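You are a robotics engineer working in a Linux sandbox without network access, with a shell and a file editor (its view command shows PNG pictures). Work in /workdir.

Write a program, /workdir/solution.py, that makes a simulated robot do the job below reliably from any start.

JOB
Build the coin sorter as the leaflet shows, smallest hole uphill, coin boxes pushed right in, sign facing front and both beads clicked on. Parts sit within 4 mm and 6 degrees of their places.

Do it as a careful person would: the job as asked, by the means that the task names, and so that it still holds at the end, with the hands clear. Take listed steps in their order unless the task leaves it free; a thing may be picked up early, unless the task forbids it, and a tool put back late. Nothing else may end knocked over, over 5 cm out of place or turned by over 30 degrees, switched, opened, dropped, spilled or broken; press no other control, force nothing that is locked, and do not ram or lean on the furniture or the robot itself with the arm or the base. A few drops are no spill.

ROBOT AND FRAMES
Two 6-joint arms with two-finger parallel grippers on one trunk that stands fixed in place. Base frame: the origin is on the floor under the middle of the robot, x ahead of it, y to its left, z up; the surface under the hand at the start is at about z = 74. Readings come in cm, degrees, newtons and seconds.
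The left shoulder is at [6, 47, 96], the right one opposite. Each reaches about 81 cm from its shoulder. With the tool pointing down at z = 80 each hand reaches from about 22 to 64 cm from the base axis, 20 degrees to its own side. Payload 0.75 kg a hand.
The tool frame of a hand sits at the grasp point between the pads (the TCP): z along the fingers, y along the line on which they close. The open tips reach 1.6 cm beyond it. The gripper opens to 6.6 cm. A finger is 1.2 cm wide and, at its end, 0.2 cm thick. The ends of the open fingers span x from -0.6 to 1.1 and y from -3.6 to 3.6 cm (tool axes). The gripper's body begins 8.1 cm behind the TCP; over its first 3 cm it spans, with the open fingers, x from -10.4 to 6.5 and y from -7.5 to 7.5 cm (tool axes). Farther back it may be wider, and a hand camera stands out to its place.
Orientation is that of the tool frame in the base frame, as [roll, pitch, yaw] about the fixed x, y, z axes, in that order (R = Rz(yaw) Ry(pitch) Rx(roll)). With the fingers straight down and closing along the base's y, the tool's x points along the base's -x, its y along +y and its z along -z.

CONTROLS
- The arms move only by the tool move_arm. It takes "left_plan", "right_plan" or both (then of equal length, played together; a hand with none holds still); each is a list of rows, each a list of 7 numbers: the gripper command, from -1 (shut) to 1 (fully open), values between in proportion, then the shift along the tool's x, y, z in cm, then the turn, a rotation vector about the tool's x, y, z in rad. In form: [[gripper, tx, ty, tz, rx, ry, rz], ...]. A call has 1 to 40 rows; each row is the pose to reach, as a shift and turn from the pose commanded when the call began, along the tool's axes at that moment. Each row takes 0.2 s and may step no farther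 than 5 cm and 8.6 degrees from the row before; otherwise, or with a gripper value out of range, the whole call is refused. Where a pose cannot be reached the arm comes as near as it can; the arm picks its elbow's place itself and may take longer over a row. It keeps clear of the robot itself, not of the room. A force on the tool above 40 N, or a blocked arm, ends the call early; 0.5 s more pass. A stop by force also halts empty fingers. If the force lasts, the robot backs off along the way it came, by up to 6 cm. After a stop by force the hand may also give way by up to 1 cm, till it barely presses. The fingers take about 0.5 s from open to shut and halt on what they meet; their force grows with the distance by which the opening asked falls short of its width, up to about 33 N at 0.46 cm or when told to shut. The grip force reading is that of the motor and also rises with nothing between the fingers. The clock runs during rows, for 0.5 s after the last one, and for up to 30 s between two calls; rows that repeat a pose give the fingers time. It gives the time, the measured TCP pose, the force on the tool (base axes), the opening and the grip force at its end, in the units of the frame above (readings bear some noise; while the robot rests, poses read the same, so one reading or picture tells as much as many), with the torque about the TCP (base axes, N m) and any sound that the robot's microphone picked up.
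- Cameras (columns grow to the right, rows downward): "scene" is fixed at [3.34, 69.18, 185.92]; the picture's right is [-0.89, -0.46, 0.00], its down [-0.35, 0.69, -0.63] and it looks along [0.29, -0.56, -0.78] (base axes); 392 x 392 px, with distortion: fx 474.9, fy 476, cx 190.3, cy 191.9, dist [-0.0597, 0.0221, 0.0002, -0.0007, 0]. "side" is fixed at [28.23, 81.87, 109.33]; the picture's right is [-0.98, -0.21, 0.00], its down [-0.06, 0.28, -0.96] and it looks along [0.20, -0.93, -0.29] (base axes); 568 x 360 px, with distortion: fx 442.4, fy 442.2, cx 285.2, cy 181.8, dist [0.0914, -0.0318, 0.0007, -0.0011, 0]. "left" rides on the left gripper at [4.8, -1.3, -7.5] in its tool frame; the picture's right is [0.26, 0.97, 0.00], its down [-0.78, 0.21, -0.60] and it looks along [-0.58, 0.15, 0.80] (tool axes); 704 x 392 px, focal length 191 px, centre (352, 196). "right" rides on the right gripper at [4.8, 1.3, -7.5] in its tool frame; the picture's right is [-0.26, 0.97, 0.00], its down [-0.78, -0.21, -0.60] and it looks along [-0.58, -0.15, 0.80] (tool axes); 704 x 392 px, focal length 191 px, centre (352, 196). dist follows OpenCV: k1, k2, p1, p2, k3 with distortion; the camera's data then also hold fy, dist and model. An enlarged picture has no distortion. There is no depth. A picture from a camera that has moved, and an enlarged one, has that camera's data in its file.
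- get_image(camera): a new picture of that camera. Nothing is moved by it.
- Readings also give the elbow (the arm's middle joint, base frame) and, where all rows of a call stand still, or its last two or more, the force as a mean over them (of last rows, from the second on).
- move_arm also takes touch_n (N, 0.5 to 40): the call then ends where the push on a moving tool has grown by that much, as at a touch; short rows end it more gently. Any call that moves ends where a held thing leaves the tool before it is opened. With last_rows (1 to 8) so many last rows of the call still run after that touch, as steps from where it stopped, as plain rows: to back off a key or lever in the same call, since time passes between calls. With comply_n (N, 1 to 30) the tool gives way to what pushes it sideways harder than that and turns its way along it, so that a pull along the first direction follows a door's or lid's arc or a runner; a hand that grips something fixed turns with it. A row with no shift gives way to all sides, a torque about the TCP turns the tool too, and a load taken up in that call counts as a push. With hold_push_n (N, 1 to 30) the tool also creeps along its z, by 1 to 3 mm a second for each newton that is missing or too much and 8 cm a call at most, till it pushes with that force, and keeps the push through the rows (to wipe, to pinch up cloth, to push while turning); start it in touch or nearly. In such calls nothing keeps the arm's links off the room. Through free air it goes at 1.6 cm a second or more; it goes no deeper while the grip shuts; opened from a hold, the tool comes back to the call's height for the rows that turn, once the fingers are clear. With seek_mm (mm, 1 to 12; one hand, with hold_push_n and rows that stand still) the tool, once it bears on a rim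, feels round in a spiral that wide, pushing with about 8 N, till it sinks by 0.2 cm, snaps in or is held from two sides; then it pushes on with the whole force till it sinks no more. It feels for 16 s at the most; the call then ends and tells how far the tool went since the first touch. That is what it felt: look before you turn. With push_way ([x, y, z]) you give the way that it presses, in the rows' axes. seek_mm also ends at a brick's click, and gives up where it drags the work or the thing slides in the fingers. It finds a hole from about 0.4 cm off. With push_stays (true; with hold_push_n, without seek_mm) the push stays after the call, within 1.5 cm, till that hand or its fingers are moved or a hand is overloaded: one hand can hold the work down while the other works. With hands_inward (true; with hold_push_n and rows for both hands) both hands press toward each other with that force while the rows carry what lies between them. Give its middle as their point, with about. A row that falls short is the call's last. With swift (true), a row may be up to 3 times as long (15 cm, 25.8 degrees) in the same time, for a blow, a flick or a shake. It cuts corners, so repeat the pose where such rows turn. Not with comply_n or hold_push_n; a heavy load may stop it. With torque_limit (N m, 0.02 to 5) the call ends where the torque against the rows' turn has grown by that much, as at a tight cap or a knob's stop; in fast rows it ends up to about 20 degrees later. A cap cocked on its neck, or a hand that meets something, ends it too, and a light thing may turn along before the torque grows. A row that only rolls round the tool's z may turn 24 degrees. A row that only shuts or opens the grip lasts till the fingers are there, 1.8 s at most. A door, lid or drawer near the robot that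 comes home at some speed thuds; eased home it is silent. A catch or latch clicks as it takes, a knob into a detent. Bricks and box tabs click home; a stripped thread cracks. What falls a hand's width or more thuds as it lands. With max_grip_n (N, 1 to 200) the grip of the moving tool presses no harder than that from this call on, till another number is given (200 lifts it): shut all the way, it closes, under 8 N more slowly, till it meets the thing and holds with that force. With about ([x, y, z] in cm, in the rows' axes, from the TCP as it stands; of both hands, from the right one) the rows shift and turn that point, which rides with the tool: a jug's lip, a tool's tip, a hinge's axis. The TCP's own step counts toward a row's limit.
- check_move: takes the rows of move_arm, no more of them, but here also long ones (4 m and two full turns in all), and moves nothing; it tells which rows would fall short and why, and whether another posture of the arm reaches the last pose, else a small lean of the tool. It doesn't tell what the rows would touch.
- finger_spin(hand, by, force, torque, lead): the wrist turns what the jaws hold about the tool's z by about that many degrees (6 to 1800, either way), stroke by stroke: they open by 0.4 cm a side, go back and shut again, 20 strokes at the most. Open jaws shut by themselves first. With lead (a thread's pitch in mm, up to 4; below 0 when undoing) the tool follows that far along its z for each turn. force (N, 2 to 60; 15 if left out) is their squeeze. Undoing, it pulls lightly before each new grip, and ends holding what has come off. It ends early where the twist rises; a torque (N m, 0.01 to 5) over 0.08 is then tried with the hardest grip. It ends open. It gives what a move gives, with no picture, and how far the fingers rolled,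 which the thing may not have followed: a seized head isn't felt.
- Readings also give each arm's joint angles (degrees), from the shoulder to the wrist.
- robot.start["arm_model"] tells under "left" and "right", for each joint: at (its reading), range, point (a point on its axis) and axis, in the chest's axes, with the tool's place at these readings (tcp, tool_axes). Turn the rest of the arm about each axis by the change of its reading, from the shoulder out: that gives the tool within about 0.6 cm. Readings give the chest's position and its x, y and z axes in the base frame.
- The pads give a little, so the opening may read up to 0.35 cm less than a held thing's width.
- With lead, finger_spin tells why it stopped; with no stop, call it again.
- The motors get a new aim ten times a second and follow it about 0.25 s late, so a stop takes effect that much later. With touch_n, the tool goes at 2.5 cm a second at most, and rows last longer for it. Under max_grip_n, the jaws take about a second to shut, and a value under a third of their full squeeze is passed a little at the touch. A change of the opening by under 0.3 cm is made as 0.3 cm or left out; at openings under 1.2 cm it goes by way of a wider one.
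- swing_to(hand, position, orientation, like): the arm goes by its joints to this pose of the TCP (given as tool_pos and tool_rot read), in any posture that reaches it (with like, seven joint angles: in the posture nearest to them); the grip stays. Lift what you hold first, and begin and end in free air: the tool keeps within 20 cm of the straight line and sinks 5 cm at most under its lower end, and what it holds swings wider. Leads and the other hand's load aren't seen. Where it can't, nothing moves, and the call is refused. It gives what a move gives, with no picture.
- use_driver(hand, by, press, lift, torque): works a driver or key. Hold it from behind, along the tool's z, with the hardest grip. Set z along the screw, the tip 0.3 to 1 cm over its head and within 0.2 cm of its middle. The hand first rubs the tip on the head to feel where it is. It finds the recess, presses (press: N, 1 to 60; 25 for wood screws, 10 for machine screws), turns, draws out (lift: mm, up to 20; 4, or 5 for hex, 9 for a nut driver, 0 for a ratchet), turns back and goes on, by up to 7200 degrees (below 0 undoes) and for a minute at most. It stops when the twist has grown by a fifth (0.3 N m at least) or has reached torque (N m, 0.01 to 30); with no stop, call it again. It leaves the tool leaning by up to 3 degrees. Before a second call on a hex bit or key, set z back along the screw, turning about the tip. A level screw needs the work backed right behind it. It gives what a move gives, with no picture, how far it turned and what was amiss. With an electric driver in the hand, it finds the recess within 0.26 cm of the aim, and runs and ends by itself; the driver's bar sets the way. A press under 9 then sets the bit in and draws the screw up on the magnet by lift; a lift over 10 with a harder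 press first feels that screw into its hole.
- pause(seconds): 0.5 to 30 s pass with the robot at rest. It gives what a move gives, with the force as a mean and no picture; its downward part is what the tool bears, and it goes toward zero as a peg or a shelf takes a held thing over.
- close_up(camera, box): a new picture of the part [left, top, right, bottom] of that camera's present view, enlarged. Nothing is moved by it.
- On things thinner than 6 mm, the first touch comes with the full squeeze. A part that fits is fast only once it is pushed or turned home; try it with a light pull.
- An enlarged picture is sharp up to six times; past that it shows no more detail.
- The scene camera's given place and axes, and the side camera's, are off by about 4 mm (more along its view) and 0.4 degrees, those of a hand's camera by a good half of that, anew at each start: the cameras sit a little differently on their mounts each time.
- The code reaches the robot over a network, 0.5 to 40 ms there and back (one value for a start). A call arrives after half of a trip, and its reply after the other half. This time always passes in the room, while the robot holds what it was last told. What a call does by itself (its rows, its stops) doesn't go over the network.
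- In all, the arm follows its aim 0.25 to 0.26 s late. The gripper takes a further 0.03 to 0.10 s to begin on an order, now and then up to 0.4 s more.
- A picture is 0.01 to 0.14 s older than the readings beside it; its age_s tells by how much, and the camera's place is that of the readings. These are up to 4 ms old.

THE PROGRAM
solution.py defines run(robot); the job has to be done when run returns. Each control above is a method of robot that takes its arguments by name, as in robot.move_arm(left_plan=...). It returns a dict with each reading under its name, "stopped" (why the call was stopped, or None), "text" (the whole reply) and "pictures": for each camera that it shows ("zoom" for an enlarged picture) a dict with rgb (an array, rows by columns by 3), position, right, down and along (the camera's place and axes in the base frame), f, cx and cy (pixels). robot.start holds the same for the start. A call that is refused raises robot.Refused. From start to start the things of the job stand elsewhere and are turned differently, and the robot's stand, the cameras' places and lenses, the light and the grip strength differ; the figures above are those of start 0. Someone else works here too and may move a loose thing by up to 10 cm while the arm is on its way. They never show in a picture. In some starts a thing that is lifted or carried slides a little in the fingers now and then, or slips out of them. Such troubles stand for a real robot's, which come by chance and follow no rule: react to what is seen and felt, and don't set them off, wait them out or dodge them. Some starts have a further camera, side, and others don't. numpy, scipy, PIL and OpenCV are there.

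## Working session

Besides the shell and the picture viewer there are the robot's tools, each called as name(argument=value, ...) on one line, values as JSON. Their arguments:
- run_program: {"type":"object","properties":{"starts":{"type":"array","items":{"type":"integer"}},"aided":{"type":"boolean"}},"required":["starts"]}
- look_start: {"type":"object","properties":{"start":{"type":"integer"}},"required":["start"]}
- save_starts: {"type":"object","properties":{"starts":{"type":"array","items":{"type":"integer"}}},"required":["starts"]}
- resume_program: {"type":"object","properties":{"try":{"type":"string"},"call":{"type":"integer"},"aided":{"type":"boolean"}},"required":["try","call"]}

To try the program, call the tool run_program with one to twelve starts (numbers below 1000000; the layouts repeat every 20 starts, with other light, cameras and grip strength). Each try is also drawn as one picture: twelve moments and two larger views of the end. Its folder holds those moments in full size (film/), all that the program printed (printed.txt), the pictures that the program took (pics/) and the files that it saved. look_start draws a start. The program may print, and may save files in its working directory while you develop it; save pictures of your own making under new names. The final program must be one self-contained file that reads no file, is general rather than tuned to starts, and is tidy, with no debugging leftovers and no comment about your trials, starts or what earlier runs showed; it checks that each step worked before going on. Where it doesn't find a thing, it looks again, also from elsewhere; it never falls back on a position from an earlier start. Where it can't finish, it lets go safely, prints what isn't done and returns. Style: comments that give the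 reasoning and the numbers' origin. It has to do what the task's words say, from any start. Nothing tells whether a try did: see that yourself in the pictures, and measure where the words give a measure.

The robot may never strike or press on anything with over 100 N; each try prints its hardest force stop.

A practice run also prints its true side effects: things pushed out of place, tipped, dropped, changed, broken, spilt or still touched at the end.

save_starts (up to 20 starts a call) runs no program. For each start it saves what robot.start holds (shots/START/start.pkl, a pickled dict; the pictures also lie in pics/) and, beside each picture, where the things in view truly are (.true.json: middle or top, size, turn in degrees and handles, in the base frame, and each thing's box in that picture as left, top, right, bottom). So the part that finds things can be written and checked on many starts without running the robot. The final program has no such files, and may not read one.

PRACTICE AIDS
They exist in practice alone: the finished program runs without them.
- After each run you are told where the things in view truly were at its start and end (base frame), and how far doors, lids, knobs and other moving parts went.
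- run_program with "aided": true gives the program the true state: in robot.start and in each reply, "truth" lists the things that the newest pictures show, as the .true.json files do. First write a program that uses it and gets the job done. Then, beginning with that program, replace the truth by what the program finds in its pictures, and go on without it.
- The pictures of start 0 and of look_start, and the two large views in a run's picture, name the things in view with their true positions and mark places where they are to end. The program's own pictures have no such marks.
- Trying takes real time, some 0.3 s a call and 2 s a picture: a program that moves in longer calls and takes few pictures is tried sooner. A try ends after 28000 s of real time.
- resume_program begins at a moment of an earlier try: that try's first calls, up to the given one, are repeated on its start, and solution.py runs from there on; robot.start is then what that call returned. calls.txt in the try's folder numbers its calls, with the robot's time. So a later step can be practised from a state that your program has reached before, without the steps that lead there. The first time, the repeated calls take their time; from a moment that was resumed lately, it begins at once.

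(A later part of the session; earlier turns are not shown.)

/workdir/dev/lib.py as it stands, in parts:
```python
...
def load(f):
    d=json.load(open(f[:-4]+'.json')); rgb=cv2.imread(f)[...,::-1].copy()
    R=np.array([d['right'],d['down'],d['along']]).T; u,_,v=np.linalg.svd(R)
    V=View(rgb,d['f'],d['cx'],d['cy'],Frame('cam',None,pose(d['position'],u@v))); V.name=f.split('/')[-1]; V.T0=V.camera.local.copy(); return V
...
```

```bash
cd /workdir && cat src/30_vision.py
```

```text
# --------------------------------------------------------------------------------------
# Seeing: a tree of frames carries shapes and cameras; the free ones are moved until the
# shapes' edges lie on the edges in the pictures.
# --------------------------------------------------------------------------------------


# Brightness and two colour differences of log RGB, scaled so that both kinds of step count alike.
OPPONENT = np.array([[1 / 3, 1 / 3, 1 / 3], [1, -1, 0], [0.577, 0.577, -1.155]], np.float32)
RANDOM = np.random.default_rng(0)


class Frame:
    """A pose relative to a parent frame, perhaps with a shape."""

    def __init__(self, name, parent=None, local=None, shape=None):
        self.name, self.parent, self.shape = name, parent, shape
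        self.local = np.eye(4) if local is None else local.copy()

    def world(self):
        return self.local if self.parent is None else self.parent.world() @ self.local

    def chain(self):
        return [self] + (self.parent.chain() if self.parent else [])

    def put(self, world_pose):
        self.local = world_pose.copy() if self.parent is None else inv(self.parent.world()) @ world_pose

    def attach(self, parent):
        here = self.world()
        self.parent = parent
        self.put(here)


def slack(cm, degrees):
    """Standard deviations of a pose along and about its own axes; each argument is one number or three."""
    return np.r_[np.broadcast_to(cm, 3), np.broadcast_to(degrees, 3) * DEG] + 1e-5


class View:
    """One picture, with the frame of the camera that took it (x right, y down, z ahead)."""

    NEAR = 0.8   # nothing nearer to the lens than this is drawn

    def __init__(self, rgb, f, cx, cy, camera):
        self.rgb, self.f, self.camera = rgb, f, camera
        self.centre = np.array([cx, cy]) - 0.5   # pixel centres lie at half numbers
        self.height, self.width = rgb.shape[:2]
        self.colour = cv2.GaussianBlur(rgb.astype(np.float32), (0, 0), 0.6)
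        self.maps = {}

    def project(self, points):
        return self.centre + self.f * points[..., :2] / np.maximum(points[..., 2:], 1e-3)

    def pixel_of(self, world_points):
        return self.project(apply(inv(self.camera.world()), world_points))

    def rays(self, pixels):
        return np.concatenate([(pixels - self.centre) / self.f, np.ones(pixels.shape[:-1] + (1,))], -1)

    def inside(self, pixels, margin=0):
        return np.all((pixels >= margin) & (pixels <= [self.width - 1 - margin, self.height - 1 - margin]), -1)

    def sample(self, image, pixels):
        flat = pixels.reshape(len(pixels), -1, 2).astype(np.float32)
        values = cv2.remap(image, flat[..., 0], flat[..., 1], cv2.INTER_LINEAR, borderMode=cv2.BORDER_REPLICATE)
        return values.reshape(pixels.shape[:-1] + image.shape[2:])

    def clipped(self, loop):
        if loop[:, 2].min() >= self.NEAR:
            return loop
        out = []
        for a, b in zip(loop, np.roll(loop, -1, axis=0)):
            if a[2] >= self.NEAR:
                out.append(a)
            if (a[2] >= self.NEAR) != (b[2] >= self.NEAR):
                out.append(a + (b - a) * (self.NEAR - a[2]) / (b[2] - a[2]))
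        return np.array(out).reshape(-1, 3)

    def render(self, frames):
        """Notes for each pixel the nearest face (0: none), and for each face its plane, material and owner."""
        self.face_at = np.zeros((self.height, self.width), np.int32)
        nearness = np.zeros((self.height, self.width), np.float32)
        planes, self.face_material, self.face_owner = [np.zeros(3)], ["none"], [None]
        u = ((np.arange(self.width) - self.centre[0]) / self.f).astype(np.float32)
        v = ((np.arange(self.height) - self.centre[1]) / self.f).astype(np.float32)
        to_camera = inv(self.camera.world())
        for frame in frames:
            shape, T = frame.shape, to_camera @ frame.world()
            points, normals = apply(T, shape.points), shape.normals @ T[:3, :3].T
            pixels, in_front = self.project(points), points[:, 2].min() >= self.NEAR
            if points[:, 2].max() < self.NEAR or in_front and (
                    np.any(pixels.max(0) < 0) or np.any(pixels.min(0) > [self.width, self.height])):
                continue
            offsets = np.sum(normals * apply(T, shape.anchors), 1)
            for k in np.flatnonzero(offsets < -1e-3):
                loops, material = shape.faces[k]
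                loops = [pixels[loop] if in_front else self.project(self.clipped(points[loop])) for loop in loops]
                if len(loops[0]) < 3:
                    continue
                x0, y0 = np.maximum(loops[0].min(0), 0).astype(int)
                x1, y1 = np.minimum(loops[0].max(0) + 2, [self.width, self.height]).astype(int)
                if x1 <= x0 or y1 <= y0:
                    continue
                mask = np.zeros((y1 - y0, x1 - x0), np.uint8)
                cv2.fillPoly(mask, [np.rint((p - [x0, y0]) * 16).astype(np.int32) for p in loops if len(p)], 1, 8, 4)
                a, b, c = plane = normals[k] / offsets[k]
                near = np.float32(a) * u[x0:x1] + (np.float32(b) * v[y0:y1, None] + np.float32(c))
                np.minimum(near, 1 / max(points[shape.faces[k][0][0], 2].min(), self.NEAR), out=near)
                wins = (mask > 0) & (near > nearness[y0:y1, x0:x1])
                nearness[y0:y1, x0:x1][wins] = near[wins]
                self.face_at[y0:y1, x0:x1][wins] = len(planes)
                planes.append(plane)
                self.face_material.append(material)
                self.face_owner.append(frame)
        self.face_plane, self.face_material = np.array(planes), np.array(self.face_material)

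    def faces_at(self, pixels):
        x, y = np.rint(pixels).astype(int).T
        return self.face_at[np.clip(y, 0, self.height - 1), np.clip(x, 0, self.width - 1)]

    def edge_points(self, frame, spacing=4.0):
        """Points on the visible edges of a frame's shape, after render()."""
        shape, T = frame.shape, inv(self.camera.world()) @ frame.world()
        facing = np.sum((shape.normals @ T[:3, :3].T) * apply(T, shape.anchors), 1) < 0
        front = facing[shape.edge_faces].sum(1)
        edges = np.flatnonzero((front == 1) | (front == 2) & shape.edge_sharp)
        ends = apply(T, shape.points)[shape.edge_ends[edges]]
        keep = ends[:, :, 2].min(1) > self.NEAR
        edges, ends = edges[keep], ends[keep]
        span = np.diff(self.project(ends), axis=1)[:, 0]
        length = norm(span, axis=1)
        counts = np.minimum(length / spacing + 0.5, 150).astype(int)
        which = np.repeat(np.arange(len(edges)), counts)
        along = (np.arange(len(which)) - np.repeat(np.cumsum(counts) - counts, counts) + 0.5) / counts[which]
        depth = ends[which, :, 2]
        along = along * depth[:, 0] / (along * depth[:, 0] + (1 - along) * depth[:, 1])
        points = ends[which, 0] + along[:, None] * (ends[which, 1] - ends[which, 0])
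        pixels = self.project(points)
        tangent = span[which] / length[which, None]
        normal = tangent @ np.array([[0.0, 1.0], [-1.0, 0.0]])
        keep = self.inside(pixels, 3)
        # A point is dropped where a face on either side of it lies in front of it.
        rays, sides = self.rays(pixels), []
        for step in (-1.6 * normal, 1.6 * normal, -2.5 * tangent, 2.5 * tangent):
            sides.append(self.faces_at(pixels + step))
            keep &= np.sum(self.face_plane[sides[-1]] * rays, 1) * (points[:, 2] - 0.12) < 1
        unit = self.face_plane / np.maximum(norm(self.face_plane, axis=1, keepdims=True), 1e-9)
        materials = self.face_material[np.stack(sides[:2], 1)]
        alike = materials[:, 0] == materials[:, 1]
        keep &= ~alike | (np.sum(unit[sides[0]] * unit[sides[1]], 1) < 0.9)
        keep &= np.any(materials != "dark", 1) & np.any(materials != "none", 1)
        return Edges(frame, apply(inv(T), points[keep]), normal[keep], materials[keep],
                     np.where(alike, 0.4, 1.0)[keep], edges[which][keep], along[keep])

    def edge_candidates(self, edges, reach):
        """Looks across each edge point for steps of colour. Gives the offsets (px) and strengths of the best three."""
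        pixels = self.pixel_of(apply(edges.frame.world(), edges.points))
        steps = np.arange(-reach - 3, reach + 4.0)
        tangent = edges.normal @ np.array([[0.0, -1.0], [1.0, 0.0]])
        spots = (pixels[:, None, None] + steps[:, None, None] * edges.normal[:, None, None]
                 + np.array([-1.5, 0, 1.5])[:, None] * tangent[:, None, None])
        plain = self.sample(self.colour, spots).mean(2)
        profile = np.log(plain + 25)
        strength = norm((plain[:, 2:] - plain[:, :-2]) @ OPPONENT.T, axis=2)
        before, here, after = strength[:, 1:-3], strength[:, 2:-2], strength[:, 3:-1]
        peak = (here > before) & (here >= after)
        offsets = steps[3:-3] + np.clip(0.5 * (before - after) / np.minimum(before - 2 * here + after, -1e-6), -.5, .5)
        # Steps of under 0.04 in the logarithm are grain; from 0.25 on a step counts in full.
        contrast = norm((profile[:, 4:-2] - profile[:, 2:-4]) @ OPPONENT.T, axis=2)
        quality = peak * np.clip((contrast - 0.04) / 0.2, 0, 1) ** 0.7
        quality *= colour_match(profile[:, 1:-5], edges.materials[:, 0])
        quality *= colour_match(profile[:, 5:-1], edges.materials[:, 1])
        best = np.argsort(-quality, 1)[:, :4]
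        across = np.sum(pixels * edges.normal, 1)[:, None]
        return across + np.take_along_axis(offsets, best, 1), np.take_along_axis(quality, best, 1)

    def edge_maps(self, spread):
        """For eight directions, how clear an edge lies within spread px of each pixel; nearer ones count more."""
        if not self.maps:
            logs = np.log(self.colour + 25)
            logs = cv2.transform(logs, OPPONENT)
            gx, gy = (cv2.Sobel(logs, cv2.CV_32F, *d, scale=0.25) for d in ((1, 0), (0, 1)))
            xx, xy, yy = (cv2.GaussianBlur((a * b).sum(2), (3, 3), 0.6) for a, b in ((gx, gx), (gx, gy), (gy, gy)))
            angle = 0.5 * np.arctan2(2 * xy, xx - yy)
            clear = np.clip((np.sqrt(np.sqrt((xx - yy) ** 2 + 4 * xy ** 2)) - 0.05) / 0.2, 0, 1)
            self.maps[0] = np.array([clear * np.maximum(np.cos(2 * (angle - np.float32(k * np.pi / 8))), 0) ** 4
                                     for k in range(8)])
        if spread not in self.maps:
            disc = cv2.getStructuringElement(cv2.MORPH_ELLIPSE, (2 * (spread // 2) + 1,) * 2)
            near = np.array([cv2.GaussianBlur(cv2.dilate(m, disc), (0, 0), spread / 2.5) for m in self.maps[0]])
            # In clutter every direction answers; that proves nothing.
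            self.maps[spread] = near - 0.7 * near.mean(0)
        return self.maps[spread]


class Edges:
    """Edge points of one frame in one view: place in the frame, direction across, material on both sides."""

    def __init__(self, frame, points, normal, materials, weight, index, along):
        self.frame, self.points, self.normal, self.materials, self.weight = frame, points, normal, materials, weight
        self.index, self.along = index, along


def colour_match(log_colours, materials):
    return 1.0


def pose_jacobian(frame, world_points):
    """How world points move when the frame is shifted along and turned about its own axes."""
    T = frame.world()
    R = T[:3, :3]
    J = np.empty((len(world_points), 3, 6))
    J[:, :, :3] = R
    for k in range(3):
        J[:, :, 3 + k] = np.cross(R[:, k], world_points - T[:3, 3])
    return J


class Fit:
    """Fits free frames to pictures.

    sights: (view, frames that are drawn in it, those of them whose edges count).
    free: {frame: slack}; each is held to its present pose by that much.
    """

    def __init__(self, sights, free):
        self.sights, self.free = sights, list(free)
        self.prior = [frame.local.copy() for frame in self.free]
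        self.stiffness = 1 / np.concatenate([free[frame] for frame in self.free]) ** 2
        self.groups, self.covariance, self.support = [], None, {}

    def draw(self):
        self.groups = []
        for view, drawn, counted in self.sights:
            view.render(drawn)
            for frame in counted:
                edges = view.edge_points(frame)
                if len(edges.points):
                    self.groups.append((view, edges))

    def departure(self):
        return np.concatenate([to_twist(inv(T) @ frame.local) for T, frame in zip(self.prior, self.free)])

    def linearised(self, view, edges):
        """Where the edge points lie across their edges (px), and how that changes with the free frames."""
        points = apply(edges.frame.world(), edges.points)
        C = view.camera.world()
        seen = apply(inv(C), points)
        across = np.sum(view.project(seen) * edges.normal, 1)
        slope = np.c_[edges.normal, -np.sum(edges.normal * seen[:, :2], 1) / seen[:, 2]] * view.f / seen[:, 2:]
        slope = slope @ C[:3, :3].T
        J = np.zeros((len(points), 6 * len(self.free)))
        moves_thing, moves_camera = edges.frame.chain(), view.camera.chain()
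        for k, frame in enumerate(self.free):
            sign = (frame in moves_thing) - (frame in moves_camera)
            if sign:
                J[:, 6 * k:6 * k + 6] = sign * np.einsum("ni,nij->nj", slope, pose_jacobian(frame, points))
        return across, J

    def settle(self, reach, widths):
        """Finds edges within reach px, then pulls the frames to them, heeding ever nearer ones only."""
        found = [view.edge_candidates(edges, reach) for view, edges in self.groups]
        for width in widths:
            H, g = np.diag(self.stiffness), -self.stiffness * self.departure()
            self.support = {}
            for (view, edges), (places, quality) in zip(self.groups, found):
                across, J = self.linearised(view, edges)
                gaps = places - across[:, None]
                belief = quality * np.exp(-0.5 * (gaps / width) ** 2)
                share = belief / (belief.sum(1, keepdims=True) + 0.15)
                # Neighbouring points err together, so about four of them count as one measurement.
                weight = edges.weight / (4 * max(width, 0.7) ** 2)
                H += J.T @ (J * (weight * share.sum(1))[:, None])
                g += J.T @ (weight * np.sum(share * gaps, 1))
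                hits = np.max(quality * np.exp(-0.5 * (gaps / 1.2) ** 2), 1)
                self.support[edges.frame] = self.support.get(edges.frame, 0) + np.array(
                    [edges.weight @ hits, edges.weight.sum()])
            self.covariance = inv(H)
            step = self.covariance @ g
            for k, frame in enumerate(self.free):
                frame.local = frame.local @ from_twist(step[6 * k:6 * k + 6])

    def refine(self, reach=6):
        self.draw()
        self.settle(reach, np.geomspace(reach / 2, 1.5, 6))
        self.draw()
        self.settle(3, (1.3, 1.0, 0.8, 0.7, 0.7))
        return self

    def guesses(self, frames, rounds=(9, 5, 3), count=3000, keep=3):
        """Samples poses of some free frames within their slack and narrows in on the best few."""
        self.draw()
        columns = np.concatenate([6 * self.free.index(f) + np.arange(6) for f in frames])
        sigma = self.stiffness[columns] ** -0.5
        total = sum(len(edges.points) for _, edges in self.groups)
        if not total:
            return []
        probes = []
        for view, edges in self.groups:
            pick = RANDOM.random(len(edges.points)) < 350 / total
            if pick.any():
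                bins = np.rint(np.arctan2(edges.normal[pick, 1], edges.normal[pick, 0]) * 8 / np.pi).astype(int) % 8
                probes.append((view, edges.frame, edges.points[pick], bins, edges.weight[pick]))

        def poses(frame, moved):
            local = moved.get(frame, frame.local[None])
            return local if frame.parent is None else poses(frame.parent, moved) @ local

        def locals_at(twists):
            moved = {}
            for k, frame in enumerate(frames):
                step = np.tile(np.eye(4), (len(twists), 1, 1))
                step[:, :3, :3] = Rotation.from_rotvec(twists[:, 6 * k + 3:6 * k + 6]).as_matrix()
                step[:, :3, 3] = twists[:, 6 * k:6 * k + 3]
                moved[frame] = frame.local @ step
            return moved

        def pixels_at(twists):
            moved = locals_at(twists)
            for view, frame, points, bins, weight in probes:
                T = (inv(poses(view.camera, moved)) @ poses(frame, moved)).astype(np.float32)
                seen = points.astype(np.float32) @ T[:, :3, :3].transpose(0, 2, 1) + T[:, None, :3, 3]
                yield view, np.broadcast_to(view.project(seen), (len(twists), len(points), 2)), bins, weight

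        def scores(twists, spread):
            value = 0
            for view, pixels, bins, weight in pixels_at(twists):
                x, y = np.clip(pixels + 0.5, 0, [view.width - 1, view.height - 1]).astype(int).transpose(2, 0, 1)
                value = value + (view.edge_maps(spread)[bins, y, x] * view.inside(pixels, 1)) @ weight
            return value / min(total, 350) - 0.002 * np.sum((twists / sigma) ** 2, 1)

        # How far the picture moves with each coordinate: steps are then scaled to move it by a given amount.
        unit = np.concatenate([p for _, p, _, _ in pixels_at(np.r_[[0 * sigma], np.diag(sigma * 0.01)])], 1)
        motion = (unit[1:] - unit[0]).reshape(len(sigma), -1) * 100
        metric = motion @ motion.T / unit.shape[1]

        def best_distinct(twists, value, apart, number):
            chosen = []
            for k in np.argsort(-value)[:600]:
                gaps = (twists[chosen] - twists[k]) / sigma
                if np.all(np.sum(gaps @ metric * gaps, 1) > apart ** 2):
                    chosen.append(k)
                    if len(chosen) == number:
                        break
            return twists[chosen]

        twists = RANDOM.standard_normal((count, len(sigma))) * sigma * 1.2
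        twists[0] = 0
        value = scores(twists, rounds[0])
        for spread in (rounds[0], *rounds, rounds[-1]):
            leaders = best_distinct(twists, value, spread, 12)
            root = np.linalg.cholesky(inv(np.eye(len(sigma)) * 2 + metric / (0.45 * spread) ** 2))
            twists = np.repeat(leaders, 60, 0)
            twists += RANDOM.standard_normal(twists.shape) @ root.T * sigma * (np.arange(len(twists)) % 60 > 0)[:, None]
            value = scores(twists, spread)
        leaders = best_distinct(twists, value, 4, keep)
        moved = locals_at(leaders)
        return [{frame: moved[frame][k] for frame in frames} for k in range(len(leaders))]

    def search(self, frames, **how):
        """Refines from each of the best guesses and keeps the result that the pictures bear out best."""
        start, best = [frame.local.copy() for frame in self.free], None
        for guess in self.guesses(frames, **how):
            for frame, local in zip(self.free, start):
                frame.local = guess.get(frame, local).copy()
            share, total = self.refine().agreement()
            merit = (share - 0.25) * total - self.stiffness @ self.departure() ** 2
            if best is None or merit > best[0]:
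                best = merit, [frame.local.copy() for frame in self.free], self.support, self.covariance
        if best:
            _, found, self.support, self.covariance = best
            for frame, local in zip(self.free, found):
                frame.local = local
        return self

    def agreement(self, frames=None):
        """The share (0..1) of the expected edges that the pictures show, and how many points were expected."""
        hits, total = sum((self.support[f] for f in self.support if frames is None or f in frames), np.zeros(2))
        return hits / max(total, 1), total
```

```bash
cd /workdir && cat dev/lib.py dev/m_base.py dev/m_left.py dev/m_right.py dev/left.json
```

```text
import json,glob,sys,time,pickle
for _f in sorted(glob.glob('/workdir/src/[1-8]*.py')): exec(compile(open(_f).read(),_f,'exec'))
np.set_printoptions(precision=3,suppress=True,linewidth=170)
def load(f):
    d=json.load(open(f[:-4]+'.json')); rgb=cv2.imread(f)[...,::-1].copy()
    R=np.array([d['right'],d['down'],d['along']]).T; u,_,v=np.linalg.svd(R)
    V=View(rgb,d['f'],d['cx'],d['cy'],Frame('cam',None,pose(d['position'],u@v))); V.name=f.split('/')[-1]; V.T0=V.camera.local.copy(); return V
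def V_(run,n): return load(sorted(glob.glob('/workdir/runs/%03d*/pics/%03d_*.png'%(run,n)))[0])
def show(ims,out='pics/a.png',cols=2):
    h=max(i.shape[0] for i in ims); w=max(i.shape[1] for i in ims)
    W=np.zeros((h*((len(ims)+cols-1)//cols),w*cols,3),np.uint8)
    for k,i in enumerate(ims): W[h*(k//cols):h*(k//cols)+i.shape[0],w*(k%cols):w*(k%cols)+i.shape[1]]=i
    cv2.imwrite('/workdir/'+out,W[...,::-1])
def overlay(view,drawn,counted=None,s=1.5,rot=True,text=''):
    view.render(drawn); im=cv2.resize(view.rgb,None,fx=s,fy=s,interpolation=cv2.INTER_CUBIC)
    for fr in (drawn if counted is None else counted):
        e=view.edge_points(fr)
        if not len(e.points): continue
        px=view.pixel_of(apply(fr.world(),e.points)); pl,q=view.edge_candidates(e,3)
        hit=np.max(q*np.exp(-.5*((pl-np.sum(px*e.normal,1)[:,None])/1.2)**2),1)
        for p,h in zip(px,hit):
            cv2.circle(im,tuple(np.rint(((p+.5)*s-.5)*16).astype(int)),16,(0,255,0) if h>.3 else (255,0,255),-1,cv2.LINE_AA,4)
    if rot and view.width==704: im=im[::-1,::-1].copy()
    cv2.putText(im,getattr(view,'name','')+' '+text,(4,14),0,.5,(255,255,0))
    return im
def rectify(view,T,ur,vr,s=50,grid=1):
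    U,V=np.meshgrid(np.arange(ur[0],ur[1],1/s),np.arange(vr[1],vr[0],-1/s))
    q=view.pixel_of(apply(T,np.stack([U,V,0*U],-1))).astype('f4')
    im=cv2.remap(view.rgb,q[...,0],q[...,1],cv2.INTER_CUBIC); ov=im.copy()
    for u in range(int(np.ceil(ur[0])),int(ur[1])+1,grid):
        x=int(round((u-ur[0])*s)); cv2.line(ov,(x,0),(x,9999),(0,255,255),1); cv2.putText(im,str(u),(x+2,12),0,.4,(255,255,255))
    for v in range(int(np.ceil(vr[0])),int(vr[1])+1,grid):
        y=int(round((vr[1]-v)*s)); cv2.line(ov,(0,y),(9999,y),(0,255,255),1); cv2.putText(im,str(v),(2,y-2),0,.4,(255,255,255))
    return cv2.addWeighted(im,.75,ov,.25,0)
def pnp(view,pts,px,rot=True):
    """seed the camera from clicked pixels (in the rotated picture)"""
    from scipy.optimize import least_squares
    px=np.array(px,float); px=[703,391]-px if rot else px; T0=view.camera.local.copy()
    def r(x):
        view.camera.local=T0@from_twist(x); return np.r_[(view.pixel_of(pts)-px).ravel(),x/slack(2,5)]
    r(least_squares(r,np.zeros(6)).x)
def bundle(views,build,P,free,rounds=((8,4),(5,2.5),(4,1.5),(3,1),(3,.8)),cam=slack(2,5),verbose=True):
    """build(P)->list of frames (world poses); fits cameras and the parameters in free {name:sigma}"""
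    P0=dict(P); names=list(free); Tp=[v.camera.local.copy() for v in views]
    for reach,width in rounds:
        frames=build(P); groups=[]
        for iv,v in enumerate(views):
            v.render(frames+getattr(v,'extra',[]))
            for k,fr in enumerate(frames):
                e=v.edge_points(fr,3.0)
                if len(e.points): groups.append((iv,k,e,*v.edge_candidates(e,reach)))
        for it in range(3):
            def pts(frs,k,e):
                sh=frs[k].shape; en=sh.points[sh.edge_ends[e.index]]
                return apply(frs[k].world(),en[:,0]+e.along[:,None]*(en[:,1]-en[:,0]))
            frs=build(P); alt=[build({**P,n:P[n]+1e-3}) for n in names]
            N=6*len(views)+len(names); st=np.r_[np.tile(1/cam**2,len(views)),[1/free[n]**2 for n in names]]
            dep=np.r_[np.concatenate([to_twist(inv(T)@v.camera.local) for T,v in zip(Tp,views)]),[P[n]-P0[n] for n in names]]
            H=np.diag(st); g=-st*dep
            for iv,k,e,pl,q in groups:
                v=views[iv]; w=pts(frs,k,e); a=np.sum(v.pixel_of(w)*e.normal,1); J=np.zeros((len(a),N))
                for j in range(6):
                    d=np.zeros(6); d[j]=1e-4
                    J[:,6*iv+j]=(np.sum(v.project(apply(inv(v.camera.world()@from_twist(d)),w))*e.normal,1)-a)/1e-4
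                for j in range(len(names)): J[:,6*len(views)+j]=(np.sum(v.pixel_of(pts(alt[j],k,e))*e.normal,1)-a)/1e-3
                gaps=pl-a[:,None]; b=q*np.exp(-.5*(gaps/width)**2); sh=b/(b.sum(1,keepdims=True)+.15); wt=e.weight/(4*width**2)
                H+=J.T@(J*(wt*sh.sum(1))[:,None]); g+=J.T@(wt*np.sum(sh*gaps,1))
            C=inv(H); x=C@g
            for iv,v in enumerate(views): v.camera.local=v.camera.local@from_twist(x[6*iv:6*iv+6])
            for j,n in enumerate(names): P[n]+=x[6*len(views)+j]
    if verbose: print(' '.join('%s=%.3f(%.3f)'%(n,P[n],np.sqrt(C[6*len(views)+j,6*len(views)+j])) for j,n in enumerate(names)))
    return build(P)
exec(open('dev/lib.py').read())
def build(P):
    pi=P['pitch']
    holes=[rectangle(around(0,P['sl']),around(k*pi,P['sw'])) for k in range(-2,3)]+[rectangle(around(P['wx'],P['ww']),around(s*P['wy'],P['wl'])) for s in(-1,1)]
    S=Shape().block((P['xf'],P['xb']),(-P['yr'],P['yl']),(-P['th'],0),'wood',holes=holes)
    for s in(-1,1): S.block(around(P['px'],P['ps']),around(s*P['py'],P['ps']),(0,P['ph']),'wood',holes=[circle(P['px'],s*P['py'],P['pr'],12)])
    return [Frame('base',None,shift(48.2,-5.3,75.2),S.done())]
P=dict(pitch=5.2,sl=5,sw=.7,wx=5,ww=.7,wy=5.2,wl=3,xf=-6,xb=8.5,yr=12.6,yl=12.6,th=1.2,px=7.2,py=7.8,ps=2.0,ph=3.2,pr=.45)
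vs=[V_(9,n) for n in (6,9,12,16,51)]
if __name__=='__main__': show([overlay(v,build(P),s=1) for v in vs],cols=3)
exec(open('dev/lib.py').read())
def rib(P,H,end=False):
    top=H-P['tab']
    half=[(P['tw']-P['tc'],-P['tab']),(P['tw'],-P['tab']+P['tcz']),(P['tw'],0),(4.6,0),(4.6,top),(P['no']+P['nc'],top),(P['no'],top-P['ncz']),(P['no'],top-P['nd']),(P['ni'],top-P['nd']),(P['ni'],top-P['lh']-P['lc']),(P['ni']-P['lcx'],top-P['lh']),(P['li']+P['lcx2'],top-P['lh']),(P['li'],top-P['lh']-P['lc2']),(P['li'],top-P['bed'])]
    if end:
        t2=top-P['e0']
        half=half[:4]+[(4.6,t2),(P['no']+P['nc'],t2),(P['no'],t2-P['ncz']),(P['no'],t2-P['nd']),(P['ni'],t2-P['nd']),(P['ni'],top-P['e1']),(P['e2'],top)]
    pts=half+[(-x,z) for x,z in half[::-1]]
    return Shape().prism([(z,x) for x,z in pts],'y',-.3,.3,'card','flute').done()
def box(P,m):
    w=P['bw']; S=Shape()
    S.block((-4.5,4.5),(-2.15,2.15),(P['bf'],3.4),m,holes=[rectangle((-4.5+w,4.5-w),(-2.15+w,2.15-w))],inner=m)
    S.block((-4.5,4.5),(-2.15,2.15),(0,P['bf']),m)
    S.block((-6.3,-4.5),(-P['kw'],P['kw']),(P['k0'],P['k1']),'wood')
    return S.done()
def blk(P):
    o=[(P['sb'],0),(P['sb'],P['sh']),(3.2,P['sh']),(3.2,2.4)]; o=o+[(-y,z) for y,z in o[::-1]]
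    S=Shape().block((-2.2,2.2),(-3.2,3.2),(P['sh'],2.4),'orange','flute',holes=[rectangle(around(P['sx'],P['sw']),around(0,P['sl']))])
    return S.block((-2.2,2.2),(-P['sb'],P['sb']),(0,P['sh']),'flute').done()
def bead(P): return Shape().turned([(P['r'],0),(P['r'],P['h']-P['rc']),(P['r']-P['rc']*.3,P['h']-P['rc']*.3),(P['r']-P['rc'],P['h'])],'red').done()
def build(P):
    F=[]
    for y,H in zip((13.7,18.7,23.7,28.7,33.7),(10.967,12.8,10.05,10.0,11.883)): F.append(Frame('rib',None,shift(56,y,74.6+P['tab']),rib(P,H+P['dH'] if H!=10 else H,H==10)))
    for y,m in zip((13.5,20.3,27.1,33.9),('green','red','blue','yellow')): F.append(Frame('box',None,shift(P['bx'],y,74.4),box(P,m)))
    F.append(Frame('blk',None,shift(33.2,29.7,74.4),blk(P)))
    for y in('y1','y2'): F.append(Frame('bead',None,shift(P['ex'],P[y],74.4),bead(P)))
    S=Shape().block((P['x0'],P['x1']),(P['ya'],P['yb']),(74,P['rim']),'tray',holes=[rectangle((P['x0']+P['rw'],P['x1']-P['rw']),(P['ya']+P['rw'],P['yb']-P['rw']))],inner='tray').block((P['x0']+P['rw'],P['x1']-P['rw']),(P['ya']+P['rw'],P['yb']-P['rw']),(74,74.4),'tray',seen=False)
    S.block(around(56,P['rkx']),around(23.7,P['rky']),(74.4,74.6+P['tab']),'tray')
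    F.append(Frame('tray',None,None,S.done()))
    return F
P=dict(tab=1.2,tw=2.5,tc=.4,tcz=.5,no=2.8,ni=2.15,nc=.2,ncz=.3,nd=1.6,lh=.3,lc=.3,lcx=.1,li=1.9,lcx2=.05,lc2=.2,bed=.9,e0=.9,e1=.7,e2=1.5,dH=0,bw=.3,bf=.3,kw=.9,k0=.9,k1=2.7,sb=2.3,sh=.6,sx=0,sw=.45,sl=3,r=.8,h=1.8,rc=.3,bx=44.6,ex=33.2,y1=20.7,y2=15.7,x0=29.5,x1=61,ya=9.5,yb=38,rim=74.7,rw=.4,rkx=6.4,rky=23)
try: P.update(json.load(open('dev/left.json')))
except Exception: pass
def fingers(v,h,w=6.61):
    s=-1 if h=='left' else 1
    c,sn=np.cos(14.8*DEG),np.sin(14.8*DEG); c2,s2=np.cos(36.7*DEG),np.sin(36.7*DEG)
    C=pose([4.72,1.27*s,-7.5],np.array([[-sn*s,c,0],[-c*c2,-sn*c2*s,-s2],[-c*s2,-sn*s2*s,c2]]).T)
    S=Shape()
    for k in(-1,1):
        for pts in ([(1.2,-.03,1.5),(.1,-.03,1.5),(1.2,.3,1.5),(.1,.3,1.5),(-1.6,.65,-6),(2.2,.55,-3.9),(2.2,.65,-6),(2.2,2.7,-4),(-1.6,2.7,-6),(2.2,2.7,-6)],[(x,y,z) for x,z in((2,-3.8),(2.75,-4.3),(2.95,-5),(2.75,-5.7),(2.2,-6.1)) for y in(.55,2.7)],[(x,y,z) for x in(-1.6,2.25) for y in(.65,2.7) for z in(-6,-9)]):
            S.hull(np.array(pts)*[1,k,1]+[0,k*w/2,0],'finger')
    v.extra=[Frame('f',v.camera,inv(C),S.done())]
exec(open('dev/m_left.py').read().split('def build')[0]); exec('def fingers'+open('dev/m_left.py').read().split('def fingers')[1])
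TR=shift(38.4,-37.7,74)@turn('z',5.3)
def build(P):
    F=[]; G=lambda n,T,S: F.append(Frame(n,None,TR@T,S.done()))
    G('wall',shift(0,0,.6+P['tab']),Shape().block((-.3,.3),(-10.7,10.7),(0,6.3-P['tab']),'flute','card'))
    G('ramp',shift(P['rx'],P['ry'],P['rz']),Shape().block((-1.9,1.9),(-11.8,11.8),(0,.9),'white','flute',holes=[circle(0,P['h%d'%k],P['r%d'%k]) for k in range(4)]))
    G('sign',shift(P['sx'],P['sy'],.4),Shape().block(around(0,P['st']),around(0,P['sl']),(0,P['sh']),'wood',holes=[circle(0,s*P['sp'],P['sr'],12) for s in(-1,1)]))
    t=np.tan(10*DEG)
    top=[(P['ya'],P['zt']+t*P['ya']),(P['y1'],P['zt']+t*P['y1']),(P['y2'],P['zl']),(P['y3'],P['zl']),(P['y4'],P['zs']),(P['y5'],P['zs']),(P['y6'],P['zl']),(P['yb'],P['zl']),(P['yb'],P['zb']+t*P['yb'])]
    for k in (2,1,0,-1,-2):
        y=k*5.2; w=P['nw']; c=P['nc']
        top+=[(y+w+c,P['zb']+t*(y+w+c)),(y+w,P['zb']+t*(y+w)+P['ncz']),(y+w,P['zn']+t*y),(y-w,P['zn']+t*y),(y-w,P['zb']+t*(y-w)+P['ncz']),(y-w-c,P['zb']+t*(y-w-c))]
    top+=[(P['ya'],P['zb']+t*P['ya'])]
    for x in('xa','xb'): G('rail',shift(P[x],P['ly'],0),Shape().prism(top,'x',-.3,.3,'teal','flute'))
    for s in(-1,1): G('post',shift(P['px'],5*s+P['py'],.4),Shape().turned([(.2,0),(P['pr'],.5),(P['pr'],P['c0']),(.8,P['c0']),(.8,P['c1']),(P['pr'],P['c1']),(P['pr'],P['s0']),(P['tr'],P['s0']+.01),(P['tr'],P['t0']),(P['te'],19.5)],'wood',12))
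    S=Shape().block((P['x0'],P['x1']),(P['y0'],P['y9']),(0,.7),'tray',holes=[rectangle((P['x0']+.4,P['x1']-.4),(P['y0']+.4,P['y9']-.4))],inner='tray').block((P['x0']+.4,P['x1']-.4),(P['y0']+.4,P['y9']-.4),(0,.4),'tray',seen=False)
    S.block(around(0,P['wx']),around(0,P['wy']),(.4,.6+P['tab']),'tray')
    for s in(-1,1): S.block(around(P['px'],P['hs']),around(5*s+P['py'],P['hs']),(.4,P['hh']),'tray')
    for s,h in((-1,'k1'),(1,'k2')): S.block(around((P['xa']+P['xb'])/2,P['kx']),around(P['ly']+10.4*s,.6),(.4,P[h]),'tray')
    G('tray',np.eye(4),S)
    return F
P=dict(tab=1.3,rx=-5.5,ry=0,rz=1.2,h0=6,h1=.8,h2=-4.5,h3=-9.7,r0=.85,r1=1,r2=1.15,r3=1.35,sx=5.2,sy=0,st=1.6,sl=18,sh=4,sp=7.5,sr=.45,
 ya=-11.6,yb=13.7,zt=8.6,y1=6.5,y2=7.6,y3=8.1,y4=8.3,y5=12.9,y6=13.1,zl=11.2,zs=10.5,zb=2.95,zn=4.7,nw=.34,nc=.3,ncz=.5,xa=10.6,xb=15.4,ly=-1.05,px=20.5,py=0,pr=.4,c0=13,c1=14,s0=18.3,tr=.25,t0=19,te=.1,x0=-9,x1=24,y0=-14,y9=14,wx=2,wy=15,hs=2.2,hh=3.8,kx=9,k1=4,k2=7.6)
try: P.update(json.load(open('dev/right.json')))
except Exception: pass
vs=[V_(9,n) for n in (20,21,24,27,29,30)]+[V_(7,n) for n in (3,6,8,10,13,15,16)]
for v in vs: fingers(v,'right')
try:
    for v,T in zip(vs,pickle.load(open('dev/right_cams.pkl','rb'))): v.camera.local=T
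except Exception: pass
{"tab": 1.2983207075861058, "tw": 2.5, "tc": 0.4, "tcz": 0.5, "no": 3.2418286186778884, "ni": 2.5612017841772317, "nc": 0.2, "ncz": 0.3, "nd": 1.7988302950739399, "lh": 0.3, "lc": 0.3, "lcx": 0.1, "li": 1.9, "lcx2": 0.05, "lc2": 0.2, "bed": 0.998845471781559, "e0": 0.8006427625139931, "e1": 0.7, "e2": 1.5, "dH": 0.03273828709631798, "bw": 0.27593838286070016, "bf": 0.14134912082965717, "kw": 0.8840985735140972, "k0": 0.815688487579033, "k1": 2.5435605028775057, "sb": 2.502012953042875, "sh": 0.6179653986774228, "sx": -0.011367313189188181, "sw": 0.35348651540901116, "sl": 3.167843295860349, "r": 0.891584232998115, "h": 1.7644971542031267, "rc": 0.3, "bx": 44.69342102537967, "ex": 33.164294343470154, "y1": 20.720699604397574, "y2": 14.716563982585237, "x0": 28.591009450903737, "x1": 61.32120307370923, "ya": 9.75597838343224, "yb": 37.69314264569128, "rim": 74.7, "rw": 0.4, "rkx": 6.945993755641674, "rky": 24.001917876557012}
```

```bash
cd /workdir && cat dev/lib0.py dev/mont.py; cat runs/009_start0/solution.py | tail -70; python3 -c "
import pickle,numpy as np
s=pickle.load(open('shots/0/start.pkl','rb'))
print(s.keys())
import pprint; pprint.pprint(s['arm_model'],width=200,compact=True)
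print(s['text'])
for k,v in s['pictures'].items(): print(k,{a:b for a,b in v.items() if a!='rgb'})
"
```

```text
import numpy as np, pickle, cv2
from scipy.spatial.transform import Rotation as Rot
np.set_printoptions(precision=2,suppress=True,linewidth=160)
def rpy(r): return Rot.from_euler('xyz',r,degrees=True).as_matrix()
DOWN=rpy([180,0,180])
def Rz(a): return Rot.from_euler('z',a,degrees=True).as_matrix()
def Ry(a): return Rot.from_euler('y',a,degrees=True).as_matrix()
def Rx(a): return Rot.from_euler('x',a,degrees=True).as_matrix()
def lean(a,yaw=0,side=0): return Rz(yaw)@Rx(side)@Ry(-a)@DOWN
SH={'left':np.array([6,47,96.]),'right':np.array([6,-47,96.])}
def reach(h,p,R): return np.linalg.norm(np.array(p)-20*R[:,2]-SH[h])
class Arm:
    def __init__(s,robot,h):
        s.robot=robot; s.h=h; s.r=robot.start; s.g=1
        s.p,s.R=s.pose()
    def pose(s): return np.array(s.r[s.h+'_tool_pos']),rpy(s.r[s.h+'_tool_rot'])
    def go(s,p,R=None,g=None,step=3.0,hold=1,**kw):
        R=s.R if R is None else R; p=np.array(p,float)
        if g is not None: s.g=g
        d=s.R.T@(p-s.p); w=Rot.from_matrix(s.R.T@R).as_rotvec()
        n=int(max(1,np.ceil(np.linalg.norm(d)/step),np.ceil(np.degrees(np.linalg.norm(w))/7)))
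        rows=[[s.g,*(d*k/n),*(w*k/n)] for k in range(1,n+1)]
        rows+=[rows[-1]]*hold
        s.r=s.robot.move_arm(**{s.h+'_plan':[[float(v) for v in r] for r in rows]},**kw)
        s.p,s.R=p,R
        pm,Rm=s.pose()
        print(s.h,'cmd',p,'reach %.1f'%reach(s.h,p,R),'err',(pm-p),np.degrees(Rot.from_matrix(Rm@R.T).as_rotvec()),'F',s.r[s.h+'_wrist_force'],'q',s.r[s.h+'_joint angles'],'w',s.r[s.h+'_grip_width'],s.r['stopped'])
        extra=[l for l in s.r['text'].split('\n') if not l.startswith(('left','right','clock','chest'))]
        if extra: print('   ',extra)
        if s.r['stopped'] or np.linalg.norm(pm-p)>2.5: s.p,s.R=pm,Rm
        return s.r
def proj(pic,P):
    d=np.array(P,float)-pic['position']; z=d@pic['along']
    return np.stack([pic['cx']+pic['f']*(d@pic['right'])/z,pic['cy']+pic['f']*(d@pic['down'])/z],-1)
def zoom(robot,A,P,rad):
    """zoom of arm A's camera on point P with half-height rad cm"""
    p,R=A.pose(); s=-1 if A.h=='left' else 1
    c=dict(position=p+R@np.array([4.8,1.3*s,-7.5]),right=R@np.array([-0.26*s,0.966,0]),down=R@np.array([-0.776,-0.208*s,-0.595]),along=R@np.array([-0.575,-0.154*s,0.804]),f=190.9,cx=352,cy=196)
    u=proj(c,P); h=190.9*rad/((np.array(P)-c['position'])@c['along']); h=min(max(h,33),195); w=h*704/392
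    x=np.clip(u[0],w,704-w); y=np.clip(u[1],h,392-h)
    return robot.close_up(camera=A.h,box=[int(x-w),int(y-h),int(x+w),int(y+h)])
def view(A,P,dist,R,off=17):
    s=-1 if A.h=='left' else 1
    d=R@np.array([-np.sin(np.radians(off)),0,np.cos(np.radians(off))])
    A.go(np.array(P)-dist*d-R@np.array([4.8,1.3*s,-7.5]),R)
import sys,glob
from PIL import Image,ImageDraw
# usage: mont.py run cols first last [out]
run=sorted(glob.glob('runs/'+sys.argv[1]+'*'))[-1]; cols=int(sys.argv[2])
fs=[f for f in sorted(glob.glob(run+'/pics/*.png')) if not f.split('/')[-1].startswith('000')]
sel=sys.argv[3] if len(sys.argv)>3 else ':'
if ':' in sel:
    a,b=sel.split(':'); fs=fs[int(a) if a else None:int(b) if b else None]
else: fs=[fs[int(i)] for i in sel.split(',')]
W=Image.new('RGB',(704*cols,392*((len(fs)+cols-1)//cols)))
for i,f in enumerate(fs):
    im=Image.open(f)
    if im.size[0]==704: im=im.rotate(180)
    ImageDraw.Draw(im).text((4,4),f.split('/')[-1],fill=(255,255,0))
    W.paste(im,(704*(i%cols),392*(i//cols)))
W.save('pics/a.png'); print(run,len(fs))
from scipy.spatial.transform import Rotation as Rot
np.set_printoptions(precision=2,suppress=True,linewidth=160)
def rpy(r): return Rot.from_euler('xyz',r,degrees=True).as_matrix()
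DOWN=rpy([180,0,180])
def Rz(a): return Rot.from_euler('z',a,degrees=True).as_matrix()
def Ry(a): return Rot.from_euler('y',a,degrees=True).as_matrix()
def Rx(a): return Rot.from_euler('x',a,degrees=True).as_matrix()
def lean(a,yaw=0,side=0): return Rz(yaw)@Rx(side)@Ry(-a)@DOWN
SH={'left':np.array([6,47,96.]),'right':np.array([6,-47,96.])}
def reach(h,p,R): return np.linalg.norm(np.array(p)-20*R[:,2]-SH[h])
class Arm:
    def __init__(s,robot,h):
        s.robot=robot; s.h=h; s.r=robot.start; s.g=1
        s.p,s.R=s.pose()
    def pose(s): return np.array(s.r[s.h+'_tool_pos']),rpy(s.r[s.h+'_tool_rot'])
    def go(s,p,R=None,g=None,step=3.0,hold=1,**kw):
        R=s.R if R is None else R; p=np.array(p,float)
        if g is not None: s.g=g
        d=s.R.T@(p-s.p); w=Rot.from_matrix(s.R.T@R).as_rotvec()
        n=int(max(1,np.ceil(np.linalg.norm(d)/step),np.ceil(np.degrees(np.linalg.norm(w))/7)))
        rows=[[s.g,*(d*k/n),*(w*k/n)] for k in range(1,n+1)]
        rows+=[rows[-1]]*hold
        s.r=s.robot.move_arm(**{s.h+'_plan':[[float(v) for v in r] for r in rows]},**kw)
        s.p,s.R=p,R
        pm,Rm=s.pose()
        if 0: print(s.h,'cmd',p,'reach %.1f'%reach(s.h,p,R),'err',(pm-p),np.degrees(Rot.from_matrix(Rm@R.T).as_rotvec()),'F',s.r[s.h+'_wrist_force'],'q',s.r[s.h+'_joint angles'],'w',s.r[s.h+'_grip_width'],s.r['stopped'])
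        extra=[l for l in s.r['text'].split('\n') if not l.startswith(('left','right','clock','chest'))]
        if extra: print('   ',extra)
        if s.r['stopped'] or np.linalg.norm(pm-p)>2.5: s.p,s.R=pm,Rm
        return s.r
def proj(pic,P):
    d=np.array(P,float)-pic['position']; z=d@pic['along']
    return np.stack([pic['cx']+pic['f']*(d@pic['right'])/z,pic['cy']+pic['f']*(d@pic['down'])/z],-1)
def zoom(robot,A,P,rad):
    """zoom of arm A's camera on point P with half-height rad cm"""
    p,R=A.pose(); s=-1 if A.h=='left' else 1
    c=dict(position=p+R@np.array([4.8,1.3*s,-7.5]),right=R@np.array([-0.26*s,0.966,0]),down=R@np.array([-0.776,-0.208*s,-0.595]),along=R@np.array([-0.575,-0.154*s,0.804]),f=190.9,cx=352,cy=196)
    u=proj(c,P); h=190.9*rad/((np.array(P)-c['position'])@c['along']); h=min(max(h,33),195); w=h*704/392
    x=np.clip(u[0],w,704-w); y=np.clip(u[1],h,392-h)
    return robot.close_up(camera=A.h,box=[int(x-w),int(y-h),int(x+w),int(y+h)])
def view(A,P,dist,R,off=17):
    s=-1 if A.h=='left' else 1
    d=R@np.array([-np.sin(np.radians(off)),0,np.cos(np.radians(off))])
    A.go(np.array(P)-dist*d-R@np.array([4.8,1.3*s,-7.5]),R)
LOG=[]
def run(robot):
    L=Arm(robot,'left'); R=Arm(robot,'right')
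    L.go([30,25,100],DOWN)
    def both(A,P,rad):
        robot.get_image(camera=A.h); zoom(robot,A,P,rad)
    R.go([40,-20,100],lean(20))
    for d,Rr in [(32,lean(25)),(24,lean(30)),(26,lean(30,45)),(26,lean(35,90))]:
        view(R,[49.5,-5,75],d,Rr,off=8); both(R,[49.5,-5,75],10)
    R.go([35,-25,102],lean(10))
    for P,d,Rr,rad in [([33,-38,75.6],28,lean(10),8),([41,-37.5,78],28,lean(35),8),([49,-36.7,80],28,lean(45),8),([54,-36,86],26,lean(55),12)]:
        view(R,P,d,Rr,off=6); both(R,P,rad)
    # fingers against the plain wall / table
    R.go([35,-25,104],lean(10)); R.go([40,-62,92],lean(0))
    for g in (1,0.3,-0.4,-0.8,-1):
        R.go(R.p,g=g,hold=4); robot.get_image(camera='right')
    R.go([35,-45,104],lean(10),g=1)
    L.go([38,8,100],lean(20))
    view(L,[49.5,4,77],30,lean(30,-20),off=8); both(L,[50,3,77],13)
    L.go([45,40,102],lean(20,-50))
    view(L,[56,33.7,81],24,lean(55,-90),off=8); both(L,[56,33.7,81],7)
    view(L,[56,28.7,83],22,lean(35,-90),off=8); both(L,[56,28.7,83],5)
    L.go([42,35,100],lean(20,-30))
    view(L,[43,24,76],26,lean(20),off=6); both(L,[43,24,76],8)
    view(L,[33,29.7,75.5],16,lean(50),off=6); both(L,[33,29.7,75.5],4)
    view(L,[33,18,75.5],16,lean(50),off=6); both(L,[33,18,75.5],4)
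dict_keys(['stopped', 'text', 'clock', 'left_tool_pos', 'left_tool_rot', 'left_wrist_force', 'left_wrist_torque', 'left_grip_width', 'left_finger_force', 'left_joint angles', 'left_elbow', 'right_tool_pos', 'right_tool_rot', 'right_wrist_force', 'right_wrist_torque', 'right_grip_width', 'right_finger_force', 'right_joint angles', 'right_elbow', 'chest position', 'chest axes', 'pictures', 'arm_model'])
{'left': {'at': [57.27, 42.62, 0.0, 44.81, 0.08, 93.5, 57.17],
          'axis': [[0.0, 0.0, -1.0], [0.8412, 0.5407, 0.0], [0.0, 0.0, 0.0], [0.8412, 0.5407, 0.0], [-0.5402, 0.8403, -0.0448], [0.8412, 0.5407, -0.0013], [0.0099, -0.0129, 0.9999]],
          'point': [[6.0, 47.0, -4.8], [6.0, 47.0, 0.0], [6.0, 47.0, 0.0], [19.35, 26.23, 18.04], [30.16, 9.42, 18.94], [35.56, 1.01, 19.39], [35.46, 1.15, 8.91]],
          'range': [[-175.0, 175.0], [-104.0, 70.0], [0.0, 0.0], [2.0, 178.0], [-175.0, 175.0], [-105.0, 126.0], [-175.0, 175.0]],
          'slides': [False, False, False, False, False, False, False],
          'tcp': [35.37, 1.27, -0.59],
          'tool_axes': [[-1.0, 0.0009, 0.0091], [0.001, 0.9999, 0.0129], [-0.0091, 0.0129, -0.9999]]},
 'right': {'at': [27.85, 7.51, 0.0, 95.77, -0.01, 77.33, 27.74],
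           'axis': [[0.0, 0.0, 1.0], [-0.4672, 0.8842, 0.0], [0.0, 0.0, 0.0], [-0.4672, 0.8842, 0.0], [0.8605, 0.4547, -0.2297], [-0.4672, 0.8841, -0.0001], [-0.0094, -0.0051, -0.9999]],
           'point': [[6.0, -47.0, -4.81], [6.0, -47.0, 0.0], [6.0, -47.0, 0.0], [14.69, -42.41, 28.96], [31.9, -33.32, 24.37], [40.5, -28.77, 22.07], [40.4, -28.82, 11.6]],
           'range': [[-175.0, 175.0], [-104.0, 70.0], [0.0, 0.0], [2.0, 178.0], [-175.0, 175.0], [-105.0, 126.0], [-175.0, 175.0]],
           'slides': [False, False, False, False, False, False, False],
           'tcp': [40.32, -28.87, 2.1],
           'tool_axes': [[-1.0, -0.0011, 0.0086], [-0.0011, 1.0, -0.0051], [-0.0086, -0.0051, -1.0]]}}
clock: 0.0
left_tool_pos: [35.36, 1.26, 95.42]
left_tool_rot: [179.3, -0.5, 179.9]
left_wrist_force: [-0.5, 0.0, -0.9]
left_wrist_torque: [-0.04, 0.0, 0.04]
left_grip_width: 6.61
left_finger_force: 0.0
left_joint angles: [57.3, 42.6, 0.0, 44.8, 0.1, 93.5, 57.2]
left_elbow: [19.39, 26.2, 114.02]
right_tool_pos: [40.33, -28.87, 98.1]
right_tool_rot: [-179.7, -0.5, -179.9]
right_wrist_force: [0.7, 0.3, 0.7]
right_wrist_torque: [-0.03, -0.03, -0.01]
right_grip_width: 6.61
right_finger_force: 0.1
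right_joint angles: [27.9, 7.5, 0.0, 95.8, 0.0, 77.3, 27.7]
right_elbow: [14.72, -42.41, 125.01]
chest position: [0.01, -0.0, 95.99]
chest axes: [[1.0, 0.0, 0.0], [0.0, 1.0, 0.0], [0.0, 0.0, 1.0]]
scene {'position': array([  3.34,  69.18, 185.92]), 'right': array([-0.8902, -0.4556,  0.    ]), 'down': array([-0.3533,  0.6902, -0.6315]), 'along': array([ 0.2877, -0.5622, -0.7754]), 'f': 474.9, 'cx': 190.3, 'cy': 191.9, 'fy': 476.0, 'dist': array([-0.0597,  0.0221,  0.0002, -0.0007,  0.    ]), 'model': 'radial', 'age_s': 0.023}
right {'position': array([ 35.67, -27.6 , 105.57]), 'right': array([ 0.2543,  0.967 , -0.0069]), 'down': array([ 0.7807, -0.201 ,  0.5917]), 'along': array([ 0.5709, -0.1559, -0.8061]), 'f': 190.9, 'cx': 352.0, 'cy': 196.0, 'age_s': 0.036}
left {'position': array([ 30.71,  -0.13, 102.98]), 'right': array([-0.2556,  0.9667,  0.0146]), 'down': array([0.7804, 0.1973, 0.5933]), 'along': array([ 0.5706,  0.1631, -0.8048]), 'f': 190.9, 'cx': 352.0, 'cy': 196.0, 'age_s': 0.026}
side {'position': array([ 28.23,  81.87, 109.33]), 'right': array([-0.9773, -0.2118,  0.    ]), 'down': array([-0.0617,  0.2847, -0.9566]), 'along': array([ 0.2026, -0.9349, -0.2913]), 'f': 442.4, 'cx': 285.2, 'cy': 181.8, 'fy': 442.2, 'dist': array([ 0.0914, -0.0318,  0.0007, -0.0011,  0.    ]), 'model': 'radial', 'age_s': 0.048}
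```

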